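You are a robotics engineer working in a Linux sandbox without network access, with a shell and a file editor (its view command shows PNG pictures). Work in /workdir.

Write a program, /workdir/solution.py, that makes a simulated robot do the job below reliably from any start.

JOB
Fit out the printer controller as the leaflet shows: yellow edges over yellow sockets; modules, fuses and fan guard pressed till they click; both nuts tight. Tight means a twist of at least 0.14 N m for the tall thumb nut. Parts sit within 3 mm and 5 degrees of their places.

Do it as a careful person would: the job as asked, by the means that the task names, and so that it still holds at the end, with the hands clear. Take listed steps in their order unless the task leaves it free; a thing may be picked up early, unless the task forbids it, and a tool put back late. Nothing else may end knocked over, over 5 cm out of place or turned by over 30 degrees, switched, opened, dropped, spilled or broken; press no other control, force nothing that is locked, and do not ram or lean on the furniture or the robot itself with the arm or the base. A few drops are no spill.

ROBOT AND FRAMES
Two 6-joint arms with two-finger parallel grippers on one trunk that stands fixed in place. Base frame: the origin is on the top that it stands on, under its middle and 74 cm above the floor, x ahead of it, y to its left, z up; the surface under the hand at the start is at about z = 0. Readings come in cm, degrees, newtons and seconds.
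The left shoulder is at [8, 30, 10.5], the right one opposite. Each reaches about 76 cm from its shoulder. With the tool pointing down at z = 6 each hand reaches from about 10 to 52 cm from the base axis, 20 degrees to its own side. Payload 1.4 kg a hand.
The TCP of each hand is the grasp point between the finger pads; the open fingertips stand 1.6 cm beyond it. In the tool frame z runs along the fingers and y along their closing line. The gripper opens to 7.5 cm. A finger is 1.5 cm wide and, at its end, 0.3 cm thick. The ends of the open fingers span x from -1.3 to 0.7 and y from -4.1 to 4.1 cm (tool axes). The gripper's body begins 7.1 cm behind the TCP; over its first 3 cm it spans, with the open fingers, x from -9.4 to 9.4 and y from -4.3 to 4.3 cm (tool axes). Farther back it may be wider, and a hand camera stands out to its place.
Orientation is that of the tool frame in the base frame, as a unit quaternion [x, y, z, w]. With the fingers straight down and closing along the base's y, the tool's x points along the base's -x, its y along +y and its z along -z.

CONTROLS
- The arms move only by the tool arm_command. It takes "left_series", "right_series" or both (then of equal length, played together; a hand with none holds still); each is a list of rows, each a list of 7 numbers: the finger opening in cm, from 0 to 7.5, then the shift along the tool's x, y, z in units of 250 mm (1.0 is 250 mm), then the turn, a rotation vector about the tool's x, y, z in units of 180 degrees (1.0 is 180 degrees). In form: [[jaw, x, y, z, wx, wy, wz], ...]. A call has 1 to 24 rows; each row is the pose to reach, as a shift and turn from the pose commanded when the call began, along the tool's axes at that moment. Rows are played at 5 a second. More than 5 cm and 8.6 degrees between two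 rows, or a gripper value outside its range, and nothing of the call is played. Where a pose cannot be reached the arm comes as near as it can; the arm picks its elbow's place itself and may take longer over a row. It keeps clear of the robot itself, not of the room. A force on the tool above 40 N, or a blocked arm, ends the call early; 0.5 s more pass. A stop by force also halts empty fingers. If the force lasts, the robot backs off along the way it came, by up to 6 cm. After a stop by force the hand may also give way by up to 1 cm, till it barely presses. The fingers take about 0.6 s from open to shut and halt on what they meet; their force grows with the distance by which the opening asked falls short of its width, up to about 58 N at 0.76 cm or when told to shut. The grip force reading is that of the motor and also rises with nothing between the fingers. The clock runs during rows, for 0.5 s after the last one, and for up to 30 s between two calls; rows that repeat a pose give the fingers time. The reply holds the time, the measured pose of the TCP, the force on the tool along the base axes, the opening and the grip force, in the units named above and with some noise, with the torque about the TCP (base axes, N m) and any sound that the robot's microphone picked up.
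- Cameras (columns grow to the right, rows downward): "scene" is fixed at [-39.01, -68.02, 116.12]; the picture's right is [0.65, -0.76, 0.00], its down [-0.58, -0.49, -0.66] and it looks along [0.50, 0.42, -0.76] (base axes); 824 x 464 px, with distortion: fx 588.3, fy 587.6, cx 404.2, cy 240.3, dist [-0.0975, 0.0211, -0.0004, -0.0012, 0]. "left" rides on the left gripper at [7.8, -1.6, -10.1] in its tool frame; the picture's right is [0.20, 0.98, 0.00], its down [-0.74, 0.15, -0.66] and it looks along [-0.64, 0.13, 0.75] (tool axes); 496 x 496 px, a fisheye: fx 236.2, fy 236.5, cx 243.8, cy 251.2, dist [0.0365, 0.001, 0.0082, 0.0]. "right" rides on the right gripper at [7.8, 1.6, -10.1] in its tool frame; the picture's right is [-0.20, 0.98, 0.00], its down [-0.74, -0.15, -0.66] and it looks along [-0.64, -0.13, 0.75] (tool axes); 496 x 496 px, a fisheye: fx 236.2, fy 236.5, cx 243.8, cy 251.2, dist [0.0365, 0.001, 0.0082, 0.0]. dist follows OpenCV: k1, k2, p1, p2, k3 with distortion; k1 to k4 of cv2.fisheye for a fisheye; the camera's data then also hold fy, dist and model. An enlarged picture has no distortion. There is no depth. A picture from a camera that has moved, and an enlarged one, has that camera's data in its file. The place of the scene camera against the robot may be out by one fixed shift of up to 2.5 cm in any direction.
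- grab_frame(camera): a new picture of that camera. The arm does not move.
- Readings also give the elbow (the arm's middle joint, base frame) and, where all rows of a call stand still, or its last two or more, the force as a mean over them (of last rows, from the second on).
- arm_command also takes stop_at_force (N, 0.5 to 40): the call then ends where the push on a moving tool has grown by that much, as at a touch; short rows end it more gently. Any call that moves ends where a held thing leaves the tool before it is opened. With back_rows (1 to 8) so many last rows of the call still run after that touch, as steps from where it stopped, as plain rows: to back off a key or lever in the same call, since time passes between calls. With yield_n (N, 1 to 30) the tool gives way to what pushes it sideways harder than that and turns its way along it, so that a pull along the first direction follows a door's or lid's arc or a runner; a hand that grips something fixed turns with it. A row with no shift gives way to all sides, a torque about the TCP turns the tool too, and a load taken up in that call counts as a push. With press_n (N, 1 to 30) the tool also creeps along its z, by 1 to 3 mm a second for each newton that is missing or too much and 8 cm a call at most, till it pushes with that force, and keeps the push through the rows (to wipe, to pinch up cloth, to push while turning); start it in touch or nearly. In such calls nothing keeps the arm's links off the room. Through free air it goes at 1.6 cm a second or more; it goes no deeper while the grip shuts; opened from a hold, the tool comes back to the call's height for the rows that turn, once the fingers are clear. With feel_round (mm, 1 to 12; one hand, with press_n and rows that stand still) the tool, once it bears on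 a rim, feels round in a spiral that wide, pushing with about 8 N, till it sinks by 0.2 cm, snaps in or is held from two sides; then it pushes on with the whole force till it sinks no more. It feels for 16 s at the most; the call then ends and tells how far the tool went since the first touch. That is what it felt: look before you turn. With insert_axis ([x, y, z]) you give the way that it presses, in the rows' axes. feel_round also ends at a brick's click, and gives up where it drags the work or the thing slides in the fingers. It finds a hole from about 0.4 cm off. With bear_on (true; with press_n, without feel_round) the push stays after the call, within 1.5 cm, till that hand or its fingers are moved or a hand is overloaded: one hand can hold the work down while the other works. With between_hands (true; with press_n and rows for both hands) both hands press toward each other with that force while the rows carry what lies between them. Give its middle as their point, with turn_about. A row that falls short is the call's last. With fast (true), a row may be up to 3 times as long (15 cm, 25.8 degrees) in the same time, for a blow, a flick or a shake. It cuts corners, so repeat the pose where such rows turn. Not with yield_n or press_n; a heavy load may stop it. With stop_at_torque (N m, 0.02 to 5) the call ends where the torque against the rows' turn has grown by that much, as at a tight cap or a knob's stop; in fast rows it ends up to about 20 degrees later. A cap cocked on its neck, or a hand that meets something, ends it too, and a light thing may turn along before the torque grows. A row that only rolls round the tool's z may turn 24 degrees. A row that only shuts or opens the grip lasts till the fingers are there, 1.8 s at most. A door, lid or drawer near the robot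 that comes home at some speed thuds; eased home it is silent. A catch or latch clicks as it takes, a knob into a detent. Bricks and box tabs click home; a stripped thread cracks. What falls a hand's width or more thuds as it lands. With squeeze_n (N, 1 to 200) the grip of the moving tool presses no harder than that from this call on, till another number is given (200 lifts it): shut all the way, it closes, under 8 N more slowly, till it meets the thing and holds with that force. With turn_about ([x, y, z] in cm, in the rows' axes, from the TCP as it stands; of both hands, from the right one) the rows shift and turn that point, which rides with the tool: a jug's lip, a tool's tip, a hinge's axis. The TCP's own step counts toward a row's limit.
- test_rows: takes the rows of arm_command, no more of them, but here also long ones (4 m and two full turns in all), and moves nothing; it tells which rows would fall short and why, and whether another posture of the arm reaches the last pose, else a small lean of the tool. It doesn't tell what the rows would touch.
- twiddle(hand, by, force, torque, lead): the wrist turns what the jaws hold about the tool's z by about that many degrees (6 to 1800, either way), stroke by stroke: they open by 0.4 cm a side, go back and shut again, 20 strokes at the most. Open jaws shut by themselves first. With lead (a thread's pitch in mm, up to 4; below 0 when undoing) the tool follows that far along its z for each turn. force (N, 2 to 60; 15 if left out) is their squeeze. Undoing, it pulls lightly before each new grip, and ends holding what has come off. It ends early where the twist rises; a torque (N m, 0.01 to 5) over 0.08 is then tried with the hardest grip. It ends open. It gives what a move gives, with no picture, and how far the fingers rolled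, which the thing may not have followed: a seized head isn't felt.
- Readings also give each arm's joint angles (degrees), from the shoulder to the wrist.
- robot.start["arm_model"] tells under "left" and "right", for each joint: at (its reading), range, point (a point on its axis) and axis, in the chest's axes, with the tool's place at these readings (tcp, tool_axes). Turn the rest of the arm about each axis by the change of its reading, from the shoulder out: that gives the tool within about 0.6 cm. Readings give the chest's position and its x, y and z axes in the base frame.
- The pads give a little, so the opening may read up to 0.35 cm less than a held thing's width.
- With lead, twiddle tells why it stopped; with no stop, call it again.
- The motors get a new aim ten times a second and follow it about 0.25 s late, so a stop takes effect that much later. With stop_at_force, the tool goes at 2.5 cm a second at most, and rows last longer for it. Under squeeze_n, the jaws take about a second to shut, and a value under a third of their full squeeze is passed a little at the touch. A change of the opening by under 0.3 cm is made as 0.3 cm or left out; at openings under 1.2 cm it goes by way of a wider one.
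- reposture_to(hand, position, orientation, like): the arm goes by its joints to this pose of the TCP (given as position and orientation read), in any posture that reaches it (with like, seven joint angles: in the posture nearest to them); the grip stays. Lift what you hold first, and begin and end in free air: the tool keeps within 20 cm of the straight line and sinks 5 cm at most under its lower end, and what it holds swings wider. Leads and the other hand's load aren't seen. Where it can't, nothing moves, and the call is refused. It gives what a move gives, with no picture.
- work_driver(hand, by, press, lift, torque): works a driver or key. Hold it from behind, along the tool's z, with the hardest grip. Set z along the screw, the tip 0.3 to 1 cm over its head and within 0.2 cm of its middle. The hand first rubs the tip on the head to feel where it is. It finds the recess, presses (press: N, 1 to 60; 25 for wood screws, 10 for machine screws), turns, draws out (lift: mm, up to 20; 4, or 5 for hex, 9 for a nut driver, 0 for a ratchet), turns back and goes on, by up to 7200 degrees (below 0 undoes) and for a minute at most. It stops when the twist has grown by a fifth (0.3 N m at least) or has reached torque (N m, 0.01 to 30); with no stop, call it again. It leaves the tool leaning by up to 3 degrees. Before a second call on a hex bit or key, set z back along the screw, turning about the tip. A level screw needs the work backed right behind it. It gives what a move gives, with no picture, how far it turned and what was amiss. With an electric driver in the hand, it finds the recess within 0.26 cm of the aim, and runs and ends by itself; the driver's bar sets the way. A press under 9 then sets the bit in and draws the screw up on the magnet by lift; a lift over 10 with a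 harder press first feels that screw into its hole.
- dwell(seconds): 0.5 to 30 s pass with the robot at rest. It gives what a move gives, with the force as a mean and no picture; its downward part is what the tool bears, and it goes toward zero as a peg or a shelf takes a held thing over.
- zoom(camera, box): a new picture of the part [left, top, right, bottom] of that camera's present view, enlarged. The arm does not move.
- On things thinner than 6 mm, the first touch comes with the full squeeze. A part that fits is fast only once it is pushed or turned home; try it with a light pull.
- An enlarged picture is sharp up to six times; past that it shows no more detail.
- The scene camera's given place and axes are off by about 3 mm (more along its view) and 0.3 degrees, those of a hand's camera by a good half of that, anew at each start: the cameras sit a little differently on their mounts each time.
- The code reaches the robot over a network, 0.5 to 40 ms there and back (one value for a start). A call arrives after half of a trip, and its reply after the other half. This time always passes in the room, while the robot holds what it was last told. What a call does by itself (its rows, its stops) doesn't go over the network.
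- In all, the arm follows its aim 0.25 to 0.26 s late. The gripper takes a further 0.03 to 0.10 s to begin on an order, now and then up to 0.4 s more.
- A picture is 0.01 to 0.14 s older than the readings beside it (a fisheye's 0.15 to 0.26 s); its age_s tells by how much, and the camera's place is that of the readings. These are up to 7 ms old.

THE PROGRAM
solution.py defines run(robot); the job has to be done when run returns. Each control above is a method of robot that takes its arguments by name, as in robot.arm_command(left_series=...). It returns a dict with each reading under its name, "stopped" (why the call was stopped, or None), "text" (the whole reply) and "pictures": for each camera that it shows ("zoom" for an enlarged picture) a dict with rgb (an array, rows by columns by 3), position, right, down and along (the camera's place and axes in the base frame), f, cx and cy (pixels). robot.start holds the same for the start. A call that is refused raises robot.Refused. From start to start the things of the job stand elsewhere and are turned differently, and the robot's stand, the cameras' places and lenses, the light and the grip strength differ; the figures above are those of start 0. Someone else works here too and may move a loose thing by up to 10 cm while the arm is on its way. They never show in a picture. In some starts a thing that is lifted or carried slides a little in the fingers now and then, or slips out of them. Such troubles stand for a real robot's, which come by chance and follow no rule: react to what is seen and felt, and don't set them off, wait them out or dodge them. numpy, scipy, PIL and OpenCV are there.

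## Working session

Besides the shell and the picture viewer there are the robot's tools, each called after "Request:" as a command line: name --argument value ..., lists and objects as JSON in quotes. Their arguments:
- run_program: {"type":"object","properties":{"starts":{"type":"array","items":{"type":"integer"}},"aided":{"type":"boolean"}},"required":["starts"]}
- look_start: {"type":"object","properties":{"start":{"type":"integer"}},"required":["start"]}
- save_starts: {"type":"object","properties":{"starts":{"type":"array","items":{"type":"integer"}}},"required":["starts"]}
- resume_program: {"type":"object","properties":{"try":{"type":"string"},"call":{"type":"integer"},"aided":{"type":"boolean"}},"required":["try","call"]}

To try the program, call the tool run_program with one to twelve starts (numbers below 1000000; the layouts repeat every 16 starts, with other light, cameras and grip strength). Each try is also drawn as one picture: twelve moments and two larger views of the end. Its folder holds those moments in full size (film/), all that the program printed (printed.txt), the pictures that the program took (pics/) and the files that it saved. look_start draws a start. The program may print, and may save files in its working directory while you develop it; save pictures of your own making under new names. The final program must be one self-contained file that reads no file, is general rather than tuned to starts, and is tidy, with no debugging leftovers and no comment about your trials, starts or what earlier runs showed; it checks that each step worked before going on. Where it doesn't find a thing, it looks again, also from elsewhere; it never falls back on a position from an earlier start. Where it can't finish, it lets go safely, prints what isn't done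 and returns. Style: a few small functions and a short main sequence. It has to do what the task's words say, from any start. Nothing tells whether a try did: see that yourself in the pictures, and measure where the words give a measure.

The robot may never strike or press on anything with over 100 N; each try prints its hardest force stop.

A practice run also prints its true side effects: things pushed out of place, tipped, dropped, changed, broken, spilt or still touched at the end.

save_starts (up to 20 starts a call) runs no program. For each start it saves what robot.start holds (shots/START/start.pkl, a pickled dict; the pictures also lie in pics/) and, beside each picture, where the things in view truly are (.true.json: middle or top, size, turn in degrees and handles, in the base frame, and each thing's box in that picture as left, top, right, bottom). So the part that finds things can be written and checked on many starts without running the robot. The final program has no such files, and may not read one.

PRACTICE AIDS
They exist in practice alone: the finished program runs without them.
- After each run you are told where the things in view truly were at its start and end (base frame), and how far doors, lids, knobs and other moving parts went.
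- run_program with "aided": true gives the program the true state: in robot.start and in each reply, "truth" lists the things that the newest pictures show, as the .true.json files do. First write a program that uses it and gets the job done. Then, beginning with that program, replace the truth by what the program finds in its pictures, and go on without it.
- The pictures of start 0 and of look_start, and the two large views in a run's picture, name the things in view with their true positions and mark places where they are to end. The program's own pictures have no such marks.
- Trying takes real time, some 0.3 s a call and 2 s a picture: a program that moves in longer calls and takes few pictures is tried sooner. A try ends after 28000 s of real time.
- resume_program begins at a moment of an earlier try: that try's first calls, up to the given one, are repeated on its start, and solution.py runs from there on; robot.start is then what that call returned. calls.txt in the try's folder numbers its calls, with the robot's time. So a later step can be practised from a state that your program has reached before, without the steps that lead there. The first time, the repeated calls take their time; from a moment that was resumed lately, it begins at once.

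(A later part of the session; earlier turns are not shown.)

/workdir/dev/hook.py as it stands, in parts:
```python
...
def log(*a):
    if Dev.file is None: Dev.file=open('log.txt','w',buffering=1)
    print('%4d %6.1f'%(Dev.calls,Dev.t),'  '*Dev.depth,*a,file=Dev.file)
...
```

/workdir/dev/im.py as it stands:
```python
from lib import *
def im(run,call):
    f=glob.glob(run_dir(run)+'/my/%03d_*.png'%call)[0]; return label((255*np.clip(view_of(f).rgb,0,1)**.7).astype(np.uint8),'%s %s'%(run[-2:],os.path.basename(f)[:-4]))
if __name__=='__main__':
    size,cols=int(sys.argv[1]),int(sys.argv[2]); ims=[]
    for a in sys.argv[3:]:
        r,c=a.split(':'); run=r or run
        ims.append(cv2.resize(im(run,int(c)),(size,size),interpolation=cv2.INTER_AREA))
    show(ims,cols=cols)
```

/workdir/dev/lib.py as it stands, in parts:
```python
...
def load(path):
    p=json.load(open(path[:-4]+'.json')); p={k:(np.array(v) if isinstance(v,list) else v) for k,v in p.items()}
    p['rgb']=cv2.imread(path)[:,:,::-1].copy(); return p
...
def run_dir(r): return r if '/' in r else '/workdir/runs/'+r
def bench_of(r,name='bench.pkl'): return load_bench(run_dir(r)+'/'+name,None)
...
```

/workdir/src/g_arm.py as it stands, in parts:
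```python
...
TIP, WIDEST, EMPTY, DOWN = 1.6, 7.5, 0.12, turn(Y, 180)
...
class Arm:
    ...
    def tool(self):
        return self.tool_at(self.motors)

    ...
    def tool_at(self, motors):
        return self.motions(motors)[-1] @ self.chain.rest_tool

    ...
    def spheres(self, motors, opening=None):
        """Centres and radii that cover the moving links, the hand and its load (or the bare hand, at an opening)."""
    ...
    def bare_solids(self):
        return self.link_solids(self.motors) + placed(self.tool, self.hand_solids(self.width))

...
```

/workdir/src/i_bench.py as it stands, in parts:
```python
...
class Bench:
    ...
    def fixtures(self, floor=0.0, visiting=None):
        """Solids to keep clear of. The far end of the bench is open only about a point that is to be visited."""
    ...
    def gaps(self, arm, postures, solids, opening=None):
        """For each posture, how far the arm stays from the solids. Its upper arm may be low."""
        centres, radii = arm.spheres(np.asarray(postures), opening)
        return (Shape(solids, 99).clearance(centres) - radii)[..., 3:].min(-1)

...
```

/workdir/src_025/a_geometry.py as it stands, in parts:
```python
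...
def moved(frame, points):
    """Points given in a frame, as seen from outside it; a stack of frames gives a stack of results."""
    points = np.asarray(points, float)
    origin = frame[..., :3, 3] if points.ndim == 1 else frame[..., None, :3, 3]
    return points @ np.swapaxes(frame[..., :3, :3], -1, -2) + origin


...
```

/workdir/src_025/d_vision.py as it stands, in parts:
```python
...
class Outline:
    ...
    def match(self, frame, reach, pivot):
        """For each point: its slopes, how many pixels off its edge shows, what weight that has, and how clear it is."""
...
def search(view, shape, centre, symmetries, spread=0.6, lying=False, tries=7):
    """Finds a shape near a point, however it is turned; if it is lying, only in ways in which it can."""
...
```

```bash
cd /workdir/dev; export OMP_NUM_THREADS=1; cat > t5.py <<'EOF'
from lib import *
def moves(r):
    ms=[]
    with open(run_dir(r)+'/moves.pkl','rb') as f:
        while True:
            try: ms.append(pickle.load(f))
            except EOFError: return ms
if __name__=='__main__':
    r='026_start61'; b=bench_of(r,'bench8_565.pkl'); ms=moves(r); L,R=b.arms
    g=[m for m in ms if m['call']==592][0]; t=[m for m in ms if m['call']==594][0]
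    R.motors=g['m1']; R.opening=1.8; L.opening=3.3; L.load=R.load=None
    print('giver',R.motors.round(),R.tool[:3,3].round(1),R.tool[:3,2].round(2),R.tool[:3,0].round(2))
    sol=R.bare_solids()
    for q in list(t['path'][6:])+[t['m1']]:
        T=L.tool_at(q); gs=[float(b.gaps(L,q,[s])) for s in sol]; k=np.argmin(gs)
        print(q.round(),T[:3,3].round(1),T[:3,2].round(2),T[:3,0].round(2),'gap %.1f solid %d'%(gs[k],k))
EOF
python t5.py; grep -n "^ 594" ../runs/026_start61/log.txt | cut -c1-250; grep "^594\|^ *594" ../runs/026_start61/calls.txt | cut -c1-200
```

```text
giver [43. 46. 65. 51. 32. 68.] [30.5 14.2 13. ] [-0.48  0.73 -0.48] [-0.76 -0.07  0.65]
[ 43.  -8.  97.  77. 118.  18.] [28.  18.7 19.8] [ 0.46  0.22 -0.86] [-0.85  0.38 -0.36] gap 1.0 solid 9
[ 52.  -4.  95.  80. 122.  21.] [27.  16.1 19.6] [ 0.48  0.23 -0.84] [-0.81  0.48 -0.33] gap -0.9 solid 9
[ 56.   1.  93.  82. 124.  22.] [26.5 14.6 18.8] [ 0.48  0.29 -0.83] [-0.79  0.56 -0.26] gap -1.7 solid 9
[ 60.   6.  91.  85. 127.  23.] [26.  13.1 17.9] [ 0.49  0.34 -0.8 ] [-0.75  0.63 -0.19] gap -2.1 solid 9
[ 60.   5.  91.  89. 134.  26.] [26.6 15.4 19.7] [ 0.55  0.43 -0.72] [-0.76  0.61 -0.22] gap -1.5 solid 9
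1505: 594 1099.8      . arm l 15  jaw 3.30 gap 3.10 grip 0 p [26.52 14.95 19.72] F [ 4 14 12]   
1506: 594 1099.8      take_hold left red fuse [30.25 14.83 10.88 z(-0.85 -0.23 0.47) x(0.47 -0.73 0.50)] 1.90  
1507: 594 1099.8        close_in left red fuse [30.25 14.83 10.88 z(-0.85 -0.23 0.47) x(0.47 -0.73 0.50)]  
594 1099.8 s arm_command
```

```bash
cd /workdir; dev/lg 026_start58 642 690 3 150 | grep -v "search \(relay\|radio\|nut\|fan\|feed\)" | head -64; dev/lg 026_start58 750 786 2 150 | head -50
```

```text
642 ~ track shape <[34.12 10.24 -.14 z(.00 -.01 1.00)] .54>
642 ~ fit shape <[34.13 10.23 -.15 z(.00 -.01 1.00)] .53>
642 ~ fit2 green fuse <[30.59 4.49 1.50 z(.01 -.01 1.00)] .64>
642 ~ track green fuse <[30.60 4.69 1.61 z(-.00 -.11 .99)] .61>
642 ~ track green fuse <[31.19 4.13 1.25 z(-.06 -.00 1.00)] .66>
642 ~ fit2 green fuse <[30.59 4.50 1.50 z(.01 -.01 1.00)] .63>
642 ~ fit2 green fuse <[30.60 4.52 1.53 z(-.05 -.01 1.00)] .39>
642 miss [-.03 0. -.05] [.5 .8 -0.] v2 held [-.17 .10 6.12 z(-.18 -.09 -.98)]
642 DONE 7
642 STEP 8
642 inspect left red fuse [59.5 26.75 .6]
643 r 22 j1.19 g1.20 f0 p [26.62 -40.51 23.33] F [1 0 1]
644 l 20 j2.89 g2.88 f0 p [46.5 24.66 17.41] F [-2 -1 -2]
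646 ~ search red fuse <[60.82 27.96 -.15 z(-.47 -.88 .05)] .68>
646 = identify (red fuse, [60.65 27.86 .10 z(-.47 -.88 .05)])
647 l 14 j3.59 g3.58 f0 p [58.67 29.38 4.89] F [-4 -1 -1]
647 take_hold left red fuse [60.65 27.86 .10 z(-.47 -.88 .05)] 2.19
648 ~ track red fuse <[60.37 27.70 .15 z(-.45 -.89 .10)] .63>
649 l 6 j3.59 g3.58 f0 p [58.52 28.52 3.87] F [3 2 -1]
650 ~ track red fuse <[60.40 27.72 .52 z(-.44 -.89 .04)] .58>
650 ~ track red fuse <[60.38 27.69 .28 z(-.45 -.89 .06)] .63>
651 l 7 j3.59 g3.58 f0 p [59.02 27.7 2.87] F [0 0 1]
652 l 6 j3.59 g3.58 f0 p [59.24 27.94 2.72] F [-3 -1 1]
652 = close_in [60.38 27.69 .28 z(-.45 -.89 .06)]
653 l 2 j.00 g.00 f39 p [59.27 27.86 2.77] F [0 1 0]
654 l 2 j3.59 g3.61 f0 p [59.25 27.83 2.75] F [0 1 1]
655 l 6 j3.59 g3.58 f0 p [59.04 27.63 2.8] F [2 2 0]
656 l 2 j.00 g.00 f39 p [58.97 27.59 2.84] F [-1 0 0]
657 l 2 j3.59 g3.61 f0 p [58.96 27.61 2.85] F [0 0 0]
658 l 6 j3.59 g3.61 f0 p [59.07 27.51 2.8] F [-4 0 0]
659 l 2 j.00 g.00 f39 p [59.11 27.47 2.85] F [-1 0 1]
660 l 2 j3.59 g3.61 f0 p [58.97 27.32 2.85] F [-1 0 0]
661 l 7 j3.59 g3.61 f0 p [57.8 29.82 5.84] F [1 0 -1]
661 SETBACK the fingers didnt meet a part
661 take_stock
661 inspect left red fuse [60.21 27.03 .35]
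662 l 13 j3.59 g3.61 f0 p [46.23 29.05 17.91] F [0 0 0]
664 ~ search red fuse <[61.92 27.86 .27 z(.07 -1.00 -.01)] .66>
664 = identify (red fuse, [61.92 27.86 .27 z(.07 -1.00 -.01)])
665 l 13 j3.42 g3.61 f0 p [60.81 29.81 4.53] F [-2 0 0]
665 take_hold left red fuse [61.92 27.86 .27 z(.07 -1.00 -.01)] 2.02
666 ~ track red fuse <[62.37 27.95 .73 z(.06 -1.00 -.03)] .64>
667 l 6 j3.42 g3.61 f0 p [61.16 28.95 3.48] F [-1 1 0]
668 ~ track red fuse <[62.44 27.95 .51 z(.06 -1.00 .08)] .65>
669 l 6 j3.42 g3.61 f0 p [61.37 29.49 3.27] F [5 2 -1]
670 ~ track red fuse <[62.46 28.29 .39 z(.06 -.99 .16)] .63>
670 ~ track red fuse <[62.46 28.30 .42 z(.06 -.99 .16)] .62>
671 l 7 j3.42 g3.30 f0 p [61.65 29.05 3.75] F [-1 5 12]
672 l 4 press_n 1 j3.42 g3.30 f0 p [61.6 29.33 3.95] F [-6 -1 6]
672 = close_in [62.45 28.27 .29 z(.06 -.99 .16)]
673 l 2 j.00 g.00 f39 p [61.59 29.29 3.99] F [-5 -2 4]
674 l 2 j3.42 g3.36 f0 p [60.96 29.06 4.22] F [-3 0 10]
675 l 8 j3.42 g3.28 f0 p [61.39 28.84 3.66] F [-13 3 25]
676 l 4 press_n 1 j3.42 g3.36 f0 p [61.32 29.56 3.99] F [-4 -2 8]
677 l 2 j.00 g.00 f40 p [61.47 29.76 3.94] F [-5 -4 8]
678 l 2 j3.42 g3.36 f0 p [62.34 30.09 4.26] F [0 -1 10]
679 l 8 j3.42 g3.30 f0 p [62.31 29.4 3.49] F [4 9 24]
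680 l 4 press_n 1 j3.42 g3.33 f0 p [62.05 29.98 3.96] F [8 1 11]
681 l 2 j.00 g.00 f38 p [61.17 29.72 3.7] F [-2 -2 7]
682 l 2 j3.42 g3.39 f0 p [61.28 29.7 4.04] F [2 1 1]
683 l 7 j3.42 g3.39 f0 p [59.67 33.12 5.14] F [-4 -3 0]
683 SETBACK the fingers didnt meet a part
683 take_stock
683 inspect left red fuse [61.99 26.93 .46]
750 l 18 j3.42 g3.39 f0 p [45.84 29.56 15.65] F [-1 0 0]
752 = identify (red fuse, [61.88 27.79 .26 z(.07 -1.00 -.00)])
753 l 14 j3.47 g3.39 f0 p [60.86 29.5 4.91] F [-4 -1 -1]
753 take_hold left red fuse [61.88 27.79 .26 z(.07 -1.00 -.00)] 2.07
755 l 6 j3.47 g3.39 f0 p [60.85 28.49 3.72] F [0 1 1]
757 l 7 j3.47 g3.39 f0 p [61.13 28.12 2.47] F [1 4 6]
758 l 6 j3.47 g3.39 f0 p [61.2 27.96 2.52] F [2 4 4]
759 l 2 j.00 g.00 f39 p [61.32 27.81 2.56] F [-4 -2 0]
760 l 2 j3.47 g3.50 f0 p [61.51 27.87 2.54] F [-3 0 0]
761 l 6 j3.47 g3.50 f0 p [61.2 27.86 2.48] F [-4 -1 0]
762 l 2 j.00 g.00 f39 p [61.16 27.82 2.49] F [0 1 2]
763 l 2 j3.47 g3.50 f0 p [60.92 27.78 2.47] F [0 0 2]
764 l 6 j3.47 g3.50 f0 p [61.14 27.64 2.57] F [-2 3 1]
765 l 2 j.00 g.00 f39 p [61.44 27.69 2.66] F [-3 -1 0]
766 l 2 j3.47 g3.50 f0 p [61.6 27.71 2.74] F [-3 -1 0]
767 l 7 j3.47 g3.50 f0 p [60.68 30.2 6.22] F [-3 0 0]
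767 SETBACK the fingers didnt meet a part
767 take_stock
767 inspect left red fuse [61.94 26.86 .46]
768 l 20 j3.47 g3.50 f0 p [49.64 26.21 14.89] F [2 0 0]
769 l 20 j3.47 g3.50 f0 p [45.99 21.76 16.26] F [0 1 -1]
771 = identify (red fuse, [62.68 27.25 .29 z(.24 -.97 .06)])
772 l 21 j3.39 g3.50 f0 p [50.49 21.32 17.38] F [-2 0 -1]
773 l 21 j3.39 g3.50 f0 p [62.03 28.96 5.26] F [-4 -1 0]
773 take_hold left red fuse [62.68 27.25 .29 z(.24 -.97 .06)] 1.99
775 l 6 j3.39 g3.50 f0 p [61.7 28.25 3.51] F [4 1 0]
777 l 6 j3.39 g3.50 f0 p [61.77 28.34 3.76] F [1 0 0]
779 l 7 j3.39 g3.50 f0 p [62.49 27.21 3.09] F [0 0 0]
780 l 6 j3.39 g3.50 f0 p [62.38 27.38 2.64] F [3 0 2]
781 l 2 j.00 g1.76 f51 p [62.42 27.52 2.69] F [-5 -2 0]
782 l 2 j.00 g1.76 f51 p [62.42 27.52 2.69] F [-3 0 0]
783 l 7 j.00 g.00 f39 p [61.85 29.15 4.96] F [-1 0 -1] stopped in row 3 (left hand) the held thing left the tool
783 SETBACK a part has slipped out
783 take_stock
784 l 2 j.00 g.00 f39 p [61.8 29.15 4.89] F [1 0 -1]
785 l 2 j1.70 g1.71 f0 p [61.81 29.14 4.91] F [-2 -1 -1]
785 inspect left red fuse [62.56 28.2 .6]
785 SETBACK nowhere to look from
785 inspect right red fuse [36.75 -62.25 .6]
786 r 14 j1.19 g1.20 f0 p [34.93 -61.13 12.99] F [-2 2 -1]
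```

```bash
cd /workdir/dev; export OMP_NUM_THREADS=1; cat > t6.py <<'EOF'
from t5 import *
r='026_start58'; b=bench_of(r,'bench8_642.pkl'); ms=moves(r); L,R=b.arms; L.load=None
fx=b.fixtures(0,np.array([60,27,0.]))
for m in ms:
    if m['call'] in (652,669,671,675,679,758,780):
        q=m['m1']; T=L.tool_at(q); c,rad=L.spheres(q,3.4); k=np.argmin((c[:,2]-rad)[rad>0])
        print(m['call'],q.round(),'tip',moved(T,TIP*Z).round(1),'z',T[:3,2].round(2),'x',T[:3,0].round(2),'cam',(T@L.mount)[:3,3].round(1),'low',c[rad>0][k].round(1),rad[rad>0][k],'gaps',[round(float(b.gaps(L,q,[s],3.4)),1) for s in fx[3:]],'aim',moved(L.tool_at(m['path'][-1]),TIP*Z).round(1))
EOF
python t6.py; python im.py 400 3 026_start58:645 :663 :668 :670 :770 :778
```

```text
652 [-12.  44.  81.  35.  56. 115.] tip [60.2 27.2  0.4] z [ 0.32 -0.5  -0.81] x [ 0.43 -0.68  0.59] cam [61.1 28.5 14.4] low [51.5 35.2  3.7] 2.4 gaps [6.6, 86.2, 24.5, 2.3] aim [59.9 26.9  0.4]
669 [-14.  71.  30.  74.  49.  90.] tip [62.1 28.4  1.5] z [ 0.17 -0.63 -0.76] x [ 0.2  -0.73  0.65] cam [63.2 30.4 15.4] low [61.9 40.4  3.9] 2.4 gaps [4.1, 87.9, 20.2, 4.0] aim [62.1 28.2  1.7]
671 [-15.  67.  41.  65.  42.  93.] tip [62.6 27.8  2. ] z [ 0.22 -0.7  -0.68] x [ 0.2  -0.65  0.74] cam [63.1 31.4 15.7] low [56.2 38.2  3. ] 2.4 gaps [4.5, 87.4, 19.9, 3.4] aim [62.5 27.5  0.5]
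675 [-15.  68.  40.  66.  41.  93.] tip [62.3 27.6  2. ] z [ 0.21 -0.72 -0.67] x [ 0.21 -0.63  0.75] cam [63.  31.5 15.5] low [61.7 39.8  2.7] 2.4 gaps [4.6, 87.1, 19.9, 3.2] aim [62.5 27.3  0.2]
679 [-15.  67.  41.  62.  43.  92.] tip [63.3 28.2  1.7] z [ 0.26 -0.68 -0.68] x [ 0.16 -0.67  0.73] cam [63.1 31.4 15.5] low [56.9 38.7  2.7] 2.4 gaps [4.1, 87.8, 19.8, 3.8] aim [62.6 27.1  0.6]
758 [-12.  59.  53.  58.  54.  99.] tip [61.9 27.1  0.5] z [ 0.21 -0.55 -0.81] x [ 0.28 -0.76  0.59] cam [63.2 28.  14.5] low [55.2 36.7  3.8] 2.4 gaps [4.6, 86.3, 23.0, 2.4] aim [61.9 27.   0.4]
780 [-11.  60.  50.  57.  55. 104.] tip [63.1 26.5  0.5] z [ 0.22 -0.53 -0.82] x [ 0.31 -0.76  0.57] cam [64.5 27.4 14.5] low [56.  35.9  4.1] 2.4 gaps [3.3, 85.6, 24.0, 1.7] aim [63.1 26.7  0.4]
```

View /workdir/pics/m.png

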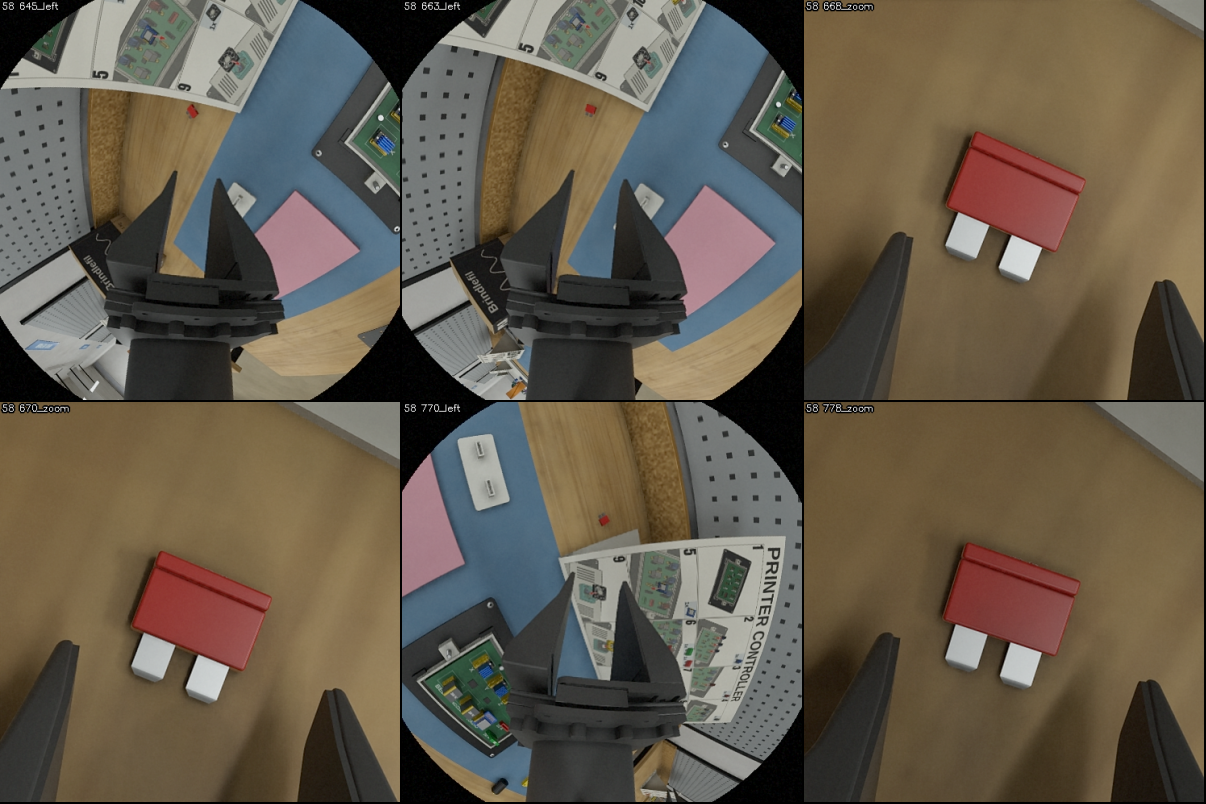

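```bash
cd /workdir/dev; cat > gs.py <<'EOF'
import re,glob,sys,collections
st=collections.defaultdict(list)
for r in sorted(glob.glob('/workdir/runs/%s*'%sys.argv[1])):
    cur=None; ctx=''
    for l in open(r+'/log.txt'):
        m=re.match(r'\s*(\d+)\s+[\d.]+ ( *)(.*)',l)
        if not m: continue
        t=m[3]
        if re.match('pick_up|hand_over',t): ctx=t[:4]
        if t.startswith('take_hold'): cur=dict(call=m[1],kind=re.match(r'take_hold \w+ (\D+?) \[',t)[1],ind=len(m[2]),shuts=[],last=None,ctx=ctx,end=''); continue
        if cur:
            g=re.search(r'jaw ([\d.]+) gap ([\d.]+)',t)
            if len(m[2])<=cur['ind'] :
                st[cur['ctx'],cur['kind']].append((r[-2:],cur['call'],cur['shuts'],cur['end'])); cur=None; continue
            if 'SETBACK' in t: cur['end']=t[8:30]
            if g:
                if g[1]=='0.00':
                    if cur['last']!='0.00': cur['shuts'].append(0)
                    cur['shuts'][-1]=float(g[2])
                cur['last']=g[1]
for k,v in sorted(st.items()):
    print(k,len(v),'first ok',sum(len(e[2])==1 and not e[3] for e in v),'; '.join('%s:%s%s%s'%(e[0],e[1],e[2],'X' if e[3] else '') for e in v if e[2] and (len(e[2])>1 or e[3]))[:420])
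EOF
python gs.py 026; cd ..; dev/lg 026_start34 189 225 0 220; dev/lg 026_start34 780 822 1 120;  dev/lg 026_start54 1270 1293 2 140
```

```text
('hand', 'axis driver') 36 first ok 36 
('hand', 'feed driver') 11 first ok 11 
('hand', 'green fuse') 10 first ok 9 
('hand', 'red fuse') 9 first ok 6 55:637[0.0, 0.41]
('hand', 'relay') 25 first ok 25 
('hand', 'thumb nut') 13 first ok 12 
('pick', 'axis driver') 57 first ok 46 49:500[3.19]X
('pick', 'fan') 7 first ok 7 
('pick', 'fan guard') 6 first ok 6 
('pick', 'feed driver') 12 first ok 12 
('pick', 'green fuse') 20 first ok 9 53:566[0.0, 0.0, 0.0]X; 60:700[0.0, 0.0, 0.0]X; 60:720[0.0, 0.0, 0.0]X; 60:739[0.0, 0.0, 0.0]X; 60:757[0.0, 0.0, 0.0]X; 60:776[0.0, 0.0, 0.0]X; 60:795[0.0, 0.0, 0.0]X; 60:817[0.0, 0.0, 0.0]X; 60:837[0.0, 0.0, 0.0]X; 60:857[0.0, 0.0, 0.0]X; 60:877[0.0, 0.0, 0.0]X
('pick', 'lid') 8 first ok 8 
('pick', 'radio') 14 first ok 12 60:579[1.39]X; 60:594[1.39]X
('pick', 'red fuse') 18 first ok 9 34:731[0.0, 1.64]; 34:796[1.4]X; 58:647[0.0, 0.0, 0.0]X; 58:665[0.0, 0.0, 0.0]X; 58:753[0.0, 0.0, 0.0]X; 63:758[0.0, 0.0, 0.0]X; 63:782[0.0, 0.0, 1.75]
('pick', 'relay') 34 first ok 32 59:355[0.0, 0.0, 0.0]X; 60:513[0.71]X
('pick', 'thumb nut') 17 first ok 15 53:1029[0.0, 0.0, 0.0]X
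189 STEP 2
206 l 7 j.00 g2.38 f0 p [40.43 4.58 4.98] F [2 -2 1] stopped in row 3 (left hand) the force on the tool passed its limit at 47 N (the readings are from after the stop)
206 SETBACK stopped in row 3 (left hand) the force on the tool passed its limit at 47 N (the readings are from after the stop)
221 r 7 j.00 g2.34 f0 p [40.78 5.32 3.85] F [-1 0 0] stopped in row 5 (right hand) the force on the tool passed its limit at 40 N (the readings are from after the stop)
221 SETBACK stopped in row 5 (right hand) the force on the tool passed its limit at 40 N (the readings are from after the stop)
780 r 6 press_n 28 j.00 g.43 f53 p [32.86 -5.66 4.22] F [0 4 28] heard snap
783 miss [.19 -.06 .02] [-.1 -6.2 .9] v2
787 miss [.19 -.09 -.05] [-1.3 -4.9 .4] v2
790 miss [.19 -.07 -.05] [-.6 -5. .4] v2
790 SETBACK it hasnt stayed in its place
790 inspect right red fuse [33.21 -5.63 2.61]
794 = identify (red fuse, [32.91 -4.09 1.08
806 SETBACK the fingers didnt meet a part
806 inspect right red fuse [33.11 -4.95 1.59]
809 = identify (red fuse, [32.94 -5.65 1.37
819 r 7 j.00 g.39 f53 p [32.57 -4.9 8.54] F [0 -1 0] heard pop
1270 miss [.11 .15 .79] [.2 .2 -.3] v2 held [-.34 -.01 1.77 z(.39 -.00 -.92)]
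1271 l 6 j.00 g4.12 f55 p [34.06 20.05 9.89] F [0 0 0]
1272 l 6 j.00 g4.12 f54 p [33.91 20.28 9.69] F [0 -1 0]
1273 l 6 j.00 g4.12 f55 p [34.06 20.13 9.83] F [1 1 0]
1275 miss [-.09 -.12 .9] [0. 0. .2] v2 held [-.37 .00 1.80 z(.39 -.00 -.92)]
1276 l 6 j.00 g4.12 f55 p [33.97 20.01 9.81] F [0 0 0]
1278 miss [-.02 .01 .92] [.1 -.3 0.] v2 held [-.35 -.01 1.78 z(.39 -.01 -.92)]
1278 press_home
1279 l 6 press_n 4 j.00 g4.12 f54 p [33.89 19.97 8.94] F [0 7 13]
1281 miss [.04 .03 .13] [.3 -.5 0.] v2 held [-.35 -.01 1.78 z(.39 -.01 -.92)]
1282 l 6 press_n 16 j.00 g4.12 f55 p [33.87 19.97 8.86] F [0 10 18]
1283 l 6 press_n 28 j.00 g4.12 f54 p [33.62 19.97 8.28] F [1 16 30] heard snap
1284 l 8 press_n 1 j.00 g4.12 f55 p [33.9 19.98 9.14] F [0 1 0] heard pop
1286 miss [.05 .03 .28] [-.1 -.5 -.2] v2 held [-.35 -.01 1.76 z(.39 -.01 -.92)]
1286 = press_home True
1287 l 2 j4.92 g4.91 f0 p [33.86 19.93 9.1] F [-1 0 1]
1288 l 7 j4.92 g4.91 f0 p [34.18 21.32 11.95] F [1 0 0]
1290 miss [-0. -.02 .15] [-.2 .2 -.3] v2 held [-.43 .17 4.90 z(.40 .00 -.92)]
1290 DONE 13
1290 clear_hands
1290 take_stock
1291 l 18 j4.92 g4.91 f0 p [26.7 39.73 21.87] F [1 0 2]
1292 r 14 j2.92 g2.92 f0 p [39.5 -26.25 20.49] F [0 0 -1]
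1293 r 14 j2.92 g2.92 f0 p [26.51 -39.98 22.59] F [0 1 -2]
```

```bash
cd /workdir; wc -l src/*; ls dev; cat src/g_arm*
```

```text
    89 src/a_geometry.py
   132 src/b_solids.py
    91 src/c_models.py
   257 src/d_vision.py
    61 src/e_kinds.py
    47 src/f_chain.py
   255 src/g_arm.py
   129 src/h_chart.py
   124 src/i_bench.py
   143 src/j_survey.py
   116 src/k_finding.py
   188 src/l_grasps.py
   188 src/m_handling.py
   209 src/n_fitting.py
    51 src/o_main.py
  2080 total
__pycache__
b1.py
ba.py
benches
board0.pkl
board1.pkl
build.py
c1.py
c2.py
c3.py
c4.py
c5.py
c6.py
c7.py
cal_008_start0.pkl
cal_008_start16.pkl
cal_008_start32.pkl
cs.py
d247.py
driver1.pkl
ed.py
ex.py
f1.py
f2.py
f3.py
f4.py
f5.py
f6.py
f7.py
fan1.pkl
far.py
far2.py
fuse1.pkl
gs.py
guard1.pkl
ho.py
hook.py
i1.py
i2.py
i3.py
i4.py
ident.pkl
ident2.pkl
idstat.pkl
idstat.py
im.py
lg
lib.py
lid1.pkl
mont.py
n1.py
n2.py
n3.py
n4.py
nut1.pkl
nutdim.py
nutdim.txt
old_solids.py
p1.py
p2.py
p3.py
pm.py
r_fric.py
r_full.py
r_play.py
r_res.py
r_survey.py
r_try.py
radio1.pkl
relay1.pkl
res
sm
src_before_refactor
t1.py
t2.py
t3.py
t4.py
t5.py
t6.py
t7.py
t8.py
t9.py
v1.py
x2.py
# ---------------------------------------------------------------- an arm with its hand and camera

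TIP, WIDEST, EMPTY, DOWN = 1.6, 7.5, 0.12, turn(Y, 180)
ROW_UNITS = np.repeat([25, np.pi], 3)
LAG = np.array([0.15, 0.22, 0.12, 0.42, 0.4, 0.48])  # degrees that friction keeps each joint behind its command
FINGER = [(-5.6, -7.0, 0.62, 0.39, 2.59), (-0.97, -2.8, 0.57, 0.07, 0.74), (TIP, -0.58, 0.58, 0.0, 0.3)]  # z, x range, y range


class Setback(Exception):
    """Something went otherwise than planned, and the step has to be taken up again."""


class DeadEnd(Exception):
    """The job can't be taken any further."""


class Stopped(Setback):
    """A move was ended early by what the hand met."""


class NoWay(Setback):
    """A move can't be made, and so it wasn't begun."""


@functools.cache
def fingers(gap, spacing=0.5):
    solids = []
    for side in (1, -1):
        rings = [box((x0 + x1) / 2, side * (gap + y0 + y1) / 2, x1 - x0, y1 - y0, z, z, "dark")[0] for z, x0, x1, y0, y1 in FINGER]
        solids += [(low, high, "dark") for low, high in itertools.pairwise(rings)]
    return Shape(solids, spacing)


@functools.cache
def finger_points(gap):
    """Points along the fingers' edges, as spheres of no radius."""
    shape = fingers(gap, 0.7)
    points = np.unique(np.concatenate([shape.corners, shape.points]).round(2), axis=0)
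    return np.pad(points[(points[:, 2] > -2.5) | (np.arange(len(points)) % 3 == 0) | (points[:, 0] < -6.9)], ((0, 0), (0, 1)))


def palm(camera):
    """Lines with a radius that enclose the hand behind its fingers, in the tool's frame."""
    lines = [((-4.4, 0, -16), (-4.4, 0, -10), 4), ((-7.3, -3, -7.8), (-7.3, 3, -7.8), 2.4), ((-1.5, -3, -7.8), (-1.5, 3, -7.8), 2.4),
             ((1, 0, -12), camera - 2 * Z, 1.6), (camera, camera + (1, 0, -2), 2.3)]
    return [(np.array(start), np.array(end), radius) for start, end, radius in lines]


def beads(start, end, radius):
    """Spheres along a line, as rows of centre and radius."""
    return np.linspace((*start, radius), (*end, radius), int(length(end - start) / radius) + 2)


def camera_of(picture):
    return frame_along(picture["along"], picture["right"], picture["position"])


def gain_of(picture):
    """The factors that give the mat its usual colour."""
    rgb = picture["rgb"].reshape(-1, 3) / 255
    mat = rgb[(rgb[:, 2] > 1.3 * rgb[:, 0]) & (rgb[:, 2] > 0.1)]
    return MAT / np.median(mat, 0) if len(mat) > 500 else np.ones(3)


class Arm:
    """Its joints are off their readings by offsets, and its base by a shift; every pose here is meant to be a true one."""

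    def __init__(self, robot, side):
        self.robot, self.side, self.other = robot, side, None
        self.chain = Chain(robot.start["arm_model"][side], np.round(robot.start["chest position"], 1))
        picture = robot.start["pictures"][side]
        self.gain, self.offsets, self.shift = gain_of(picture), np.zeros(6), np.zeros(3)
        self.mount = self.stated_mount = inverse(self.chain.rest_tool) @ camera_of(picture)
        self.lens = View(picture, self.gain, np.eye(4))
        self.read(robot.start)
        self.opening, self.load, self.held = WIDEST, None, None
        self.lead, self.clicked = np.zeros(6), False
        self.limbs, self.sightings = self.measure_limbs(), []
        self.palm_spheres = np.concatenate([beads(*line) for line in palm(self.mount[:3, 3])])
        self.palm_solids = [bar(*line) for line in palm(self.mount[:3, 3])]

    def measure_limbs(self):
        """Lines with a radius that enclose the links behind the hand: (link, start, end, radius) in the rest posture."""
        base, shoulder, elbow, pitch, yaw, _ = self.chain.points
        return [(0, base * (1, 1, 0), shoulder, 4.5), (1, shoulder, elbow, 4.5), (2, elbow + 3 * Z, pitch, 5.5), (3, pitch, yaw, 4),
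                (4, yaw, self.chain.wrist, 4)]

    def hand_spheres(self, opening):
        return np.concatenate([self.palm_spheres, finger_points(round(opening, 1))])

    def hand_solids(self, opening):
        return self.palm_solids + fingers(round(opening, 1)).solids

    def read(self, reply):
        axes = Rotation.from_quat(reply[f"{self.side}_orientation"]).as_matrix()
        self.reading, self.gap = pose(reply[f"{self.side}_position"], axes), reply[f"{self.side}_finger_gap"]
        self.motors = self.motors_for(self.reading, np.array(reply[f"{self.side}_joint angles"])[JOINTS])
        self.force = np.array(reply[f"{self.side}_contact_force"])

    def motors_for(self, reading, roughly):
        motors = self.chain.solve(reading)
        return motors if abs(motors - roughly).max() < 2 else roughly

    @property
    def tool(self):
        return self.tool_at(self.motors)

    def motions(self, motors):
        return [pose(self.shift) @ motion for motion in self.chain.motions(motors + self.offsets)]

    def tool_at(self, motors):
        return self.motions(motors)[-1] @ self.chain.rest_tool

    def solve(self, tool):
        return self.chain.solve(pose(-self.shift) @ tool) - self.offsets

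    def slack(self, tool):
        """Degrees that the joints have to spare at a pose, a nearly straight elbow counting as a limit."""
        motors = self.solve(tool)
        return np.minimum(self.chain.slack(motors), np.nan_to_num(motors[..., 2], nan=-180) - 12)

    def spheres(self, motors, opening=None):
        """Centres and radii that cover the moving links, the hand and its load (or the bare hand, at an opening)."""
        motions = self.motions(motors)
        groups = [(motions[link], beads(*line)) for link, *line in self.limbs[1:]]
        groups.append((motions[-1] @ self.chain.rest_tool, self.hand_spheres(opening or self.width)))
        if self.load and not opening:
            points = self.load.shape.points[:: len(self.load.shape.points) // 60]
            groups.append((groups[-1][0] @ self.held, np.pad(points, ((0, 0), (0, 1)))))
        return (np.concatenate([moved(frame, spheres[:, :3]) for frame, spheres in groups], -2),
                np.concatenate([spheres[:, 3] for _, spheres in groups]))

    @property
    def width(self):
        return self.gap if self.load else self.opening

    def link_solids(self, motors):
        motions = self.motions(motors)
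        return [bar(*moved(motions[link], [start, end]), radius) for link, start, end, radius in self.limbs]

    def bare_solids(self):
        return self.link_solids(self.motors) + placed(self.tool, self.hand_solids(self.width))

    def solids(self):
        return self.bare_solids() + (placed(self.part, [self.load.shape.bounds]) if self.load else [])

    @property
    def part(self):
        """The pose of the load."""
        return self.tool @ self.held

    def call(self, control, **arguments):
        try:
            reply = getattr(self.robot, control)(**arguments)
        except self.robot.Refused as refusal:
            raise NoWay(str(refusal)) from None
        self.read(reply)
        self.other.read(reply)
        self.clicked |= any(sound in reply["text"].partition("heard:")[2] for sound in ("snap", "click"))
        return reply

    def command(self, rows, **options):
        """Plays some rows; gives the reason if they were stopped."""
        reply = self.call("arm_command", **{f"{self.side}_series": [[self.opening, *row] for row in rows]}, **options)
        if self.load and self.gap < EMPTY:
            raise Setback("a part has slipped out")
        return reply["stopped"]

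    def play(self, postures, **options):
        """Takes the motors through some postures. At the end each is led on by as much as friction holds it back,
        and the arm comes to rest."""
        reached = self.motors
        for posture in postures:
            reached = posture - np.clip(posture - reached, -LAG, LAG)
        aim = postures[-1] + LAG * np.clip((postures[-1] - reached) / 0.15, -1, 1)
        readings, base = self.chain.tool(np.array([*postures] + [aim] * 5)), self.chain.tool(self.motors + self.lead)
        for chunk in np.array_split(readings, (len(readings) + 23) // 24):
            stopped = self.command((to_twist(inverse(base) @ chunk) / ROW_UNITS).tolist(), **options)
            base, self.lead = chunk[-1], np.clip(aim - self.motors, -LAG - 0.05, LAG + 0.05) * (not stopped)
            if stopped:
                raise Stopped(stopped)

    def steps(self, corners, step=4.3):
        """Postures along straight joint moves, as far apart as two rows may be."""
        fine = np.concatenate([np.linspace(start, end, 60) for start, end in itertools.pairwise(corners)])
        distances, angles = apart(self.chain.tool(fine[:-1]), self.chain.tool(fine[1:]))
        progress = np.r_[0, np.cumsum(np.maximum(distances / step, angles / 7.2))]
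        marks = np.linspace(0, progress[-1], int(progress[-1]) + 2)[1:]
        return np.column_stack([np.interp(marks, progress, joint) for joint in fine.T])

    def line(self, start, end):
        """Postures for a straight move of the tool, or None if it can't be made."""
        tools = np.array([between(start, end, share) for share in np.linspace(0, 1, 6)[1:]])
        return list(self.solve(tools)) if self.chain.slack(self.solve(tools)).min() > 0.5 else None

    def slide(self, tool, step=2.5, **options):
        line = self.line(self.tool, tool)
        if line is None:
            raise NoWay("the arm can't make a move")
        self.play(self.steps([self.motors, *line], step), **options)

    def settle(self, tool, within=0.1, tries=3, point=TIP * Z):
        """Slides to a pose, and again while friction leaves a point of the tool short of it. Where the hand comes down
        on something, it stays there and eases off."""
        free = self.force
        for _ in range(tries):
            self.slide(tool, 1.0)
            if (free - self.force) @ tool[:3, 2] > 9:
                return self.press(tool[:3, 2], 1, 4)
            if length(moved(self.tool, point) - moved(tool, point)) < within:
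                return

    def back_off(self, distance):
        """Draws the hand back along its fingers, or as much of the way as it can."""
        for share in (1, 0.7, 0.4):
            with contextlib.suppress(NoWay):
                return self.slide(self.tool @ pose(-share * distance * Z))

    def grip(self, opening):
        """Opens or shuts the fingers, and waits till they have come to rest."""
        self.opening = float(np.clip(opening, 0, WIDEST))
        for _ in range(4):
            before = self.gap
            self.command([[0] * 6] * 2)
            if min(abs(self.gap - before), abs(self.gap - self.opening)) < 0.08:
                return

    def press(self, way, force, rows=6, **options):
        """Presses in a direction of the base frame."""
        self.command([[0] * 6] * rows, press_n=force, insert_axis=(way @ self.tool[:3, :3]).tolist(), **options)

    def view(self, picture):
        """The picture with the camera's true pose, and both arms as blockers."""
        self.motors = self.motors_for(camera_of(picture) @ inverse(self.stated_mount), self.motors)
        own = fingers(round(self.gap, 1)).solids + [box(-4, 0, 10, 11, -20, -5.4, "dark")]
        arms = Shape(self.other.bare_solids() + self.link_solids(self.motors)[:2], 99)
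        return View(picture, self.gain, self.tool @ self.mount, [(Shape(own, 99), self.tool), (arms, np.eye(4))])

    def wide_view(self):
        return self.view(self.robot.grab_frame(camera=self.side)["pictures"][self.side])

    def close_view(self, point, radius):
        local, size = moved(inverse(self.tool @ self.mount), point), len(self.lens.rgb)
        half = np.clip(self.lens.focal * np.arctan(radius / length(local)), size / 12, size / 2.5)
        middle = np.clip(self.lens.project(local), half, size - half)
        box_ = [int(edge) for edge in (*(middle - half), *(middle + half))]
        return self.view(self.robot.zoom(camera=self.side, box=box_)["pictures"]["zoom"])

    def find_fingers(self):
        """Corrects the camera's mount by where the fingers show."""
        view = self.close_view(moved(self.tool, -Z), 6)
        view.blockers = []
        seen = fit(view, fingers(round(self.gap, 2), 0.1), self.tool, 0.3, (0.15, 0.01))
        if seen.share > 0.15 and apart(seen.frame, self.tool)[0] < 0.5:
            self.mount = inverse(seen.frame) @ view.camera
```

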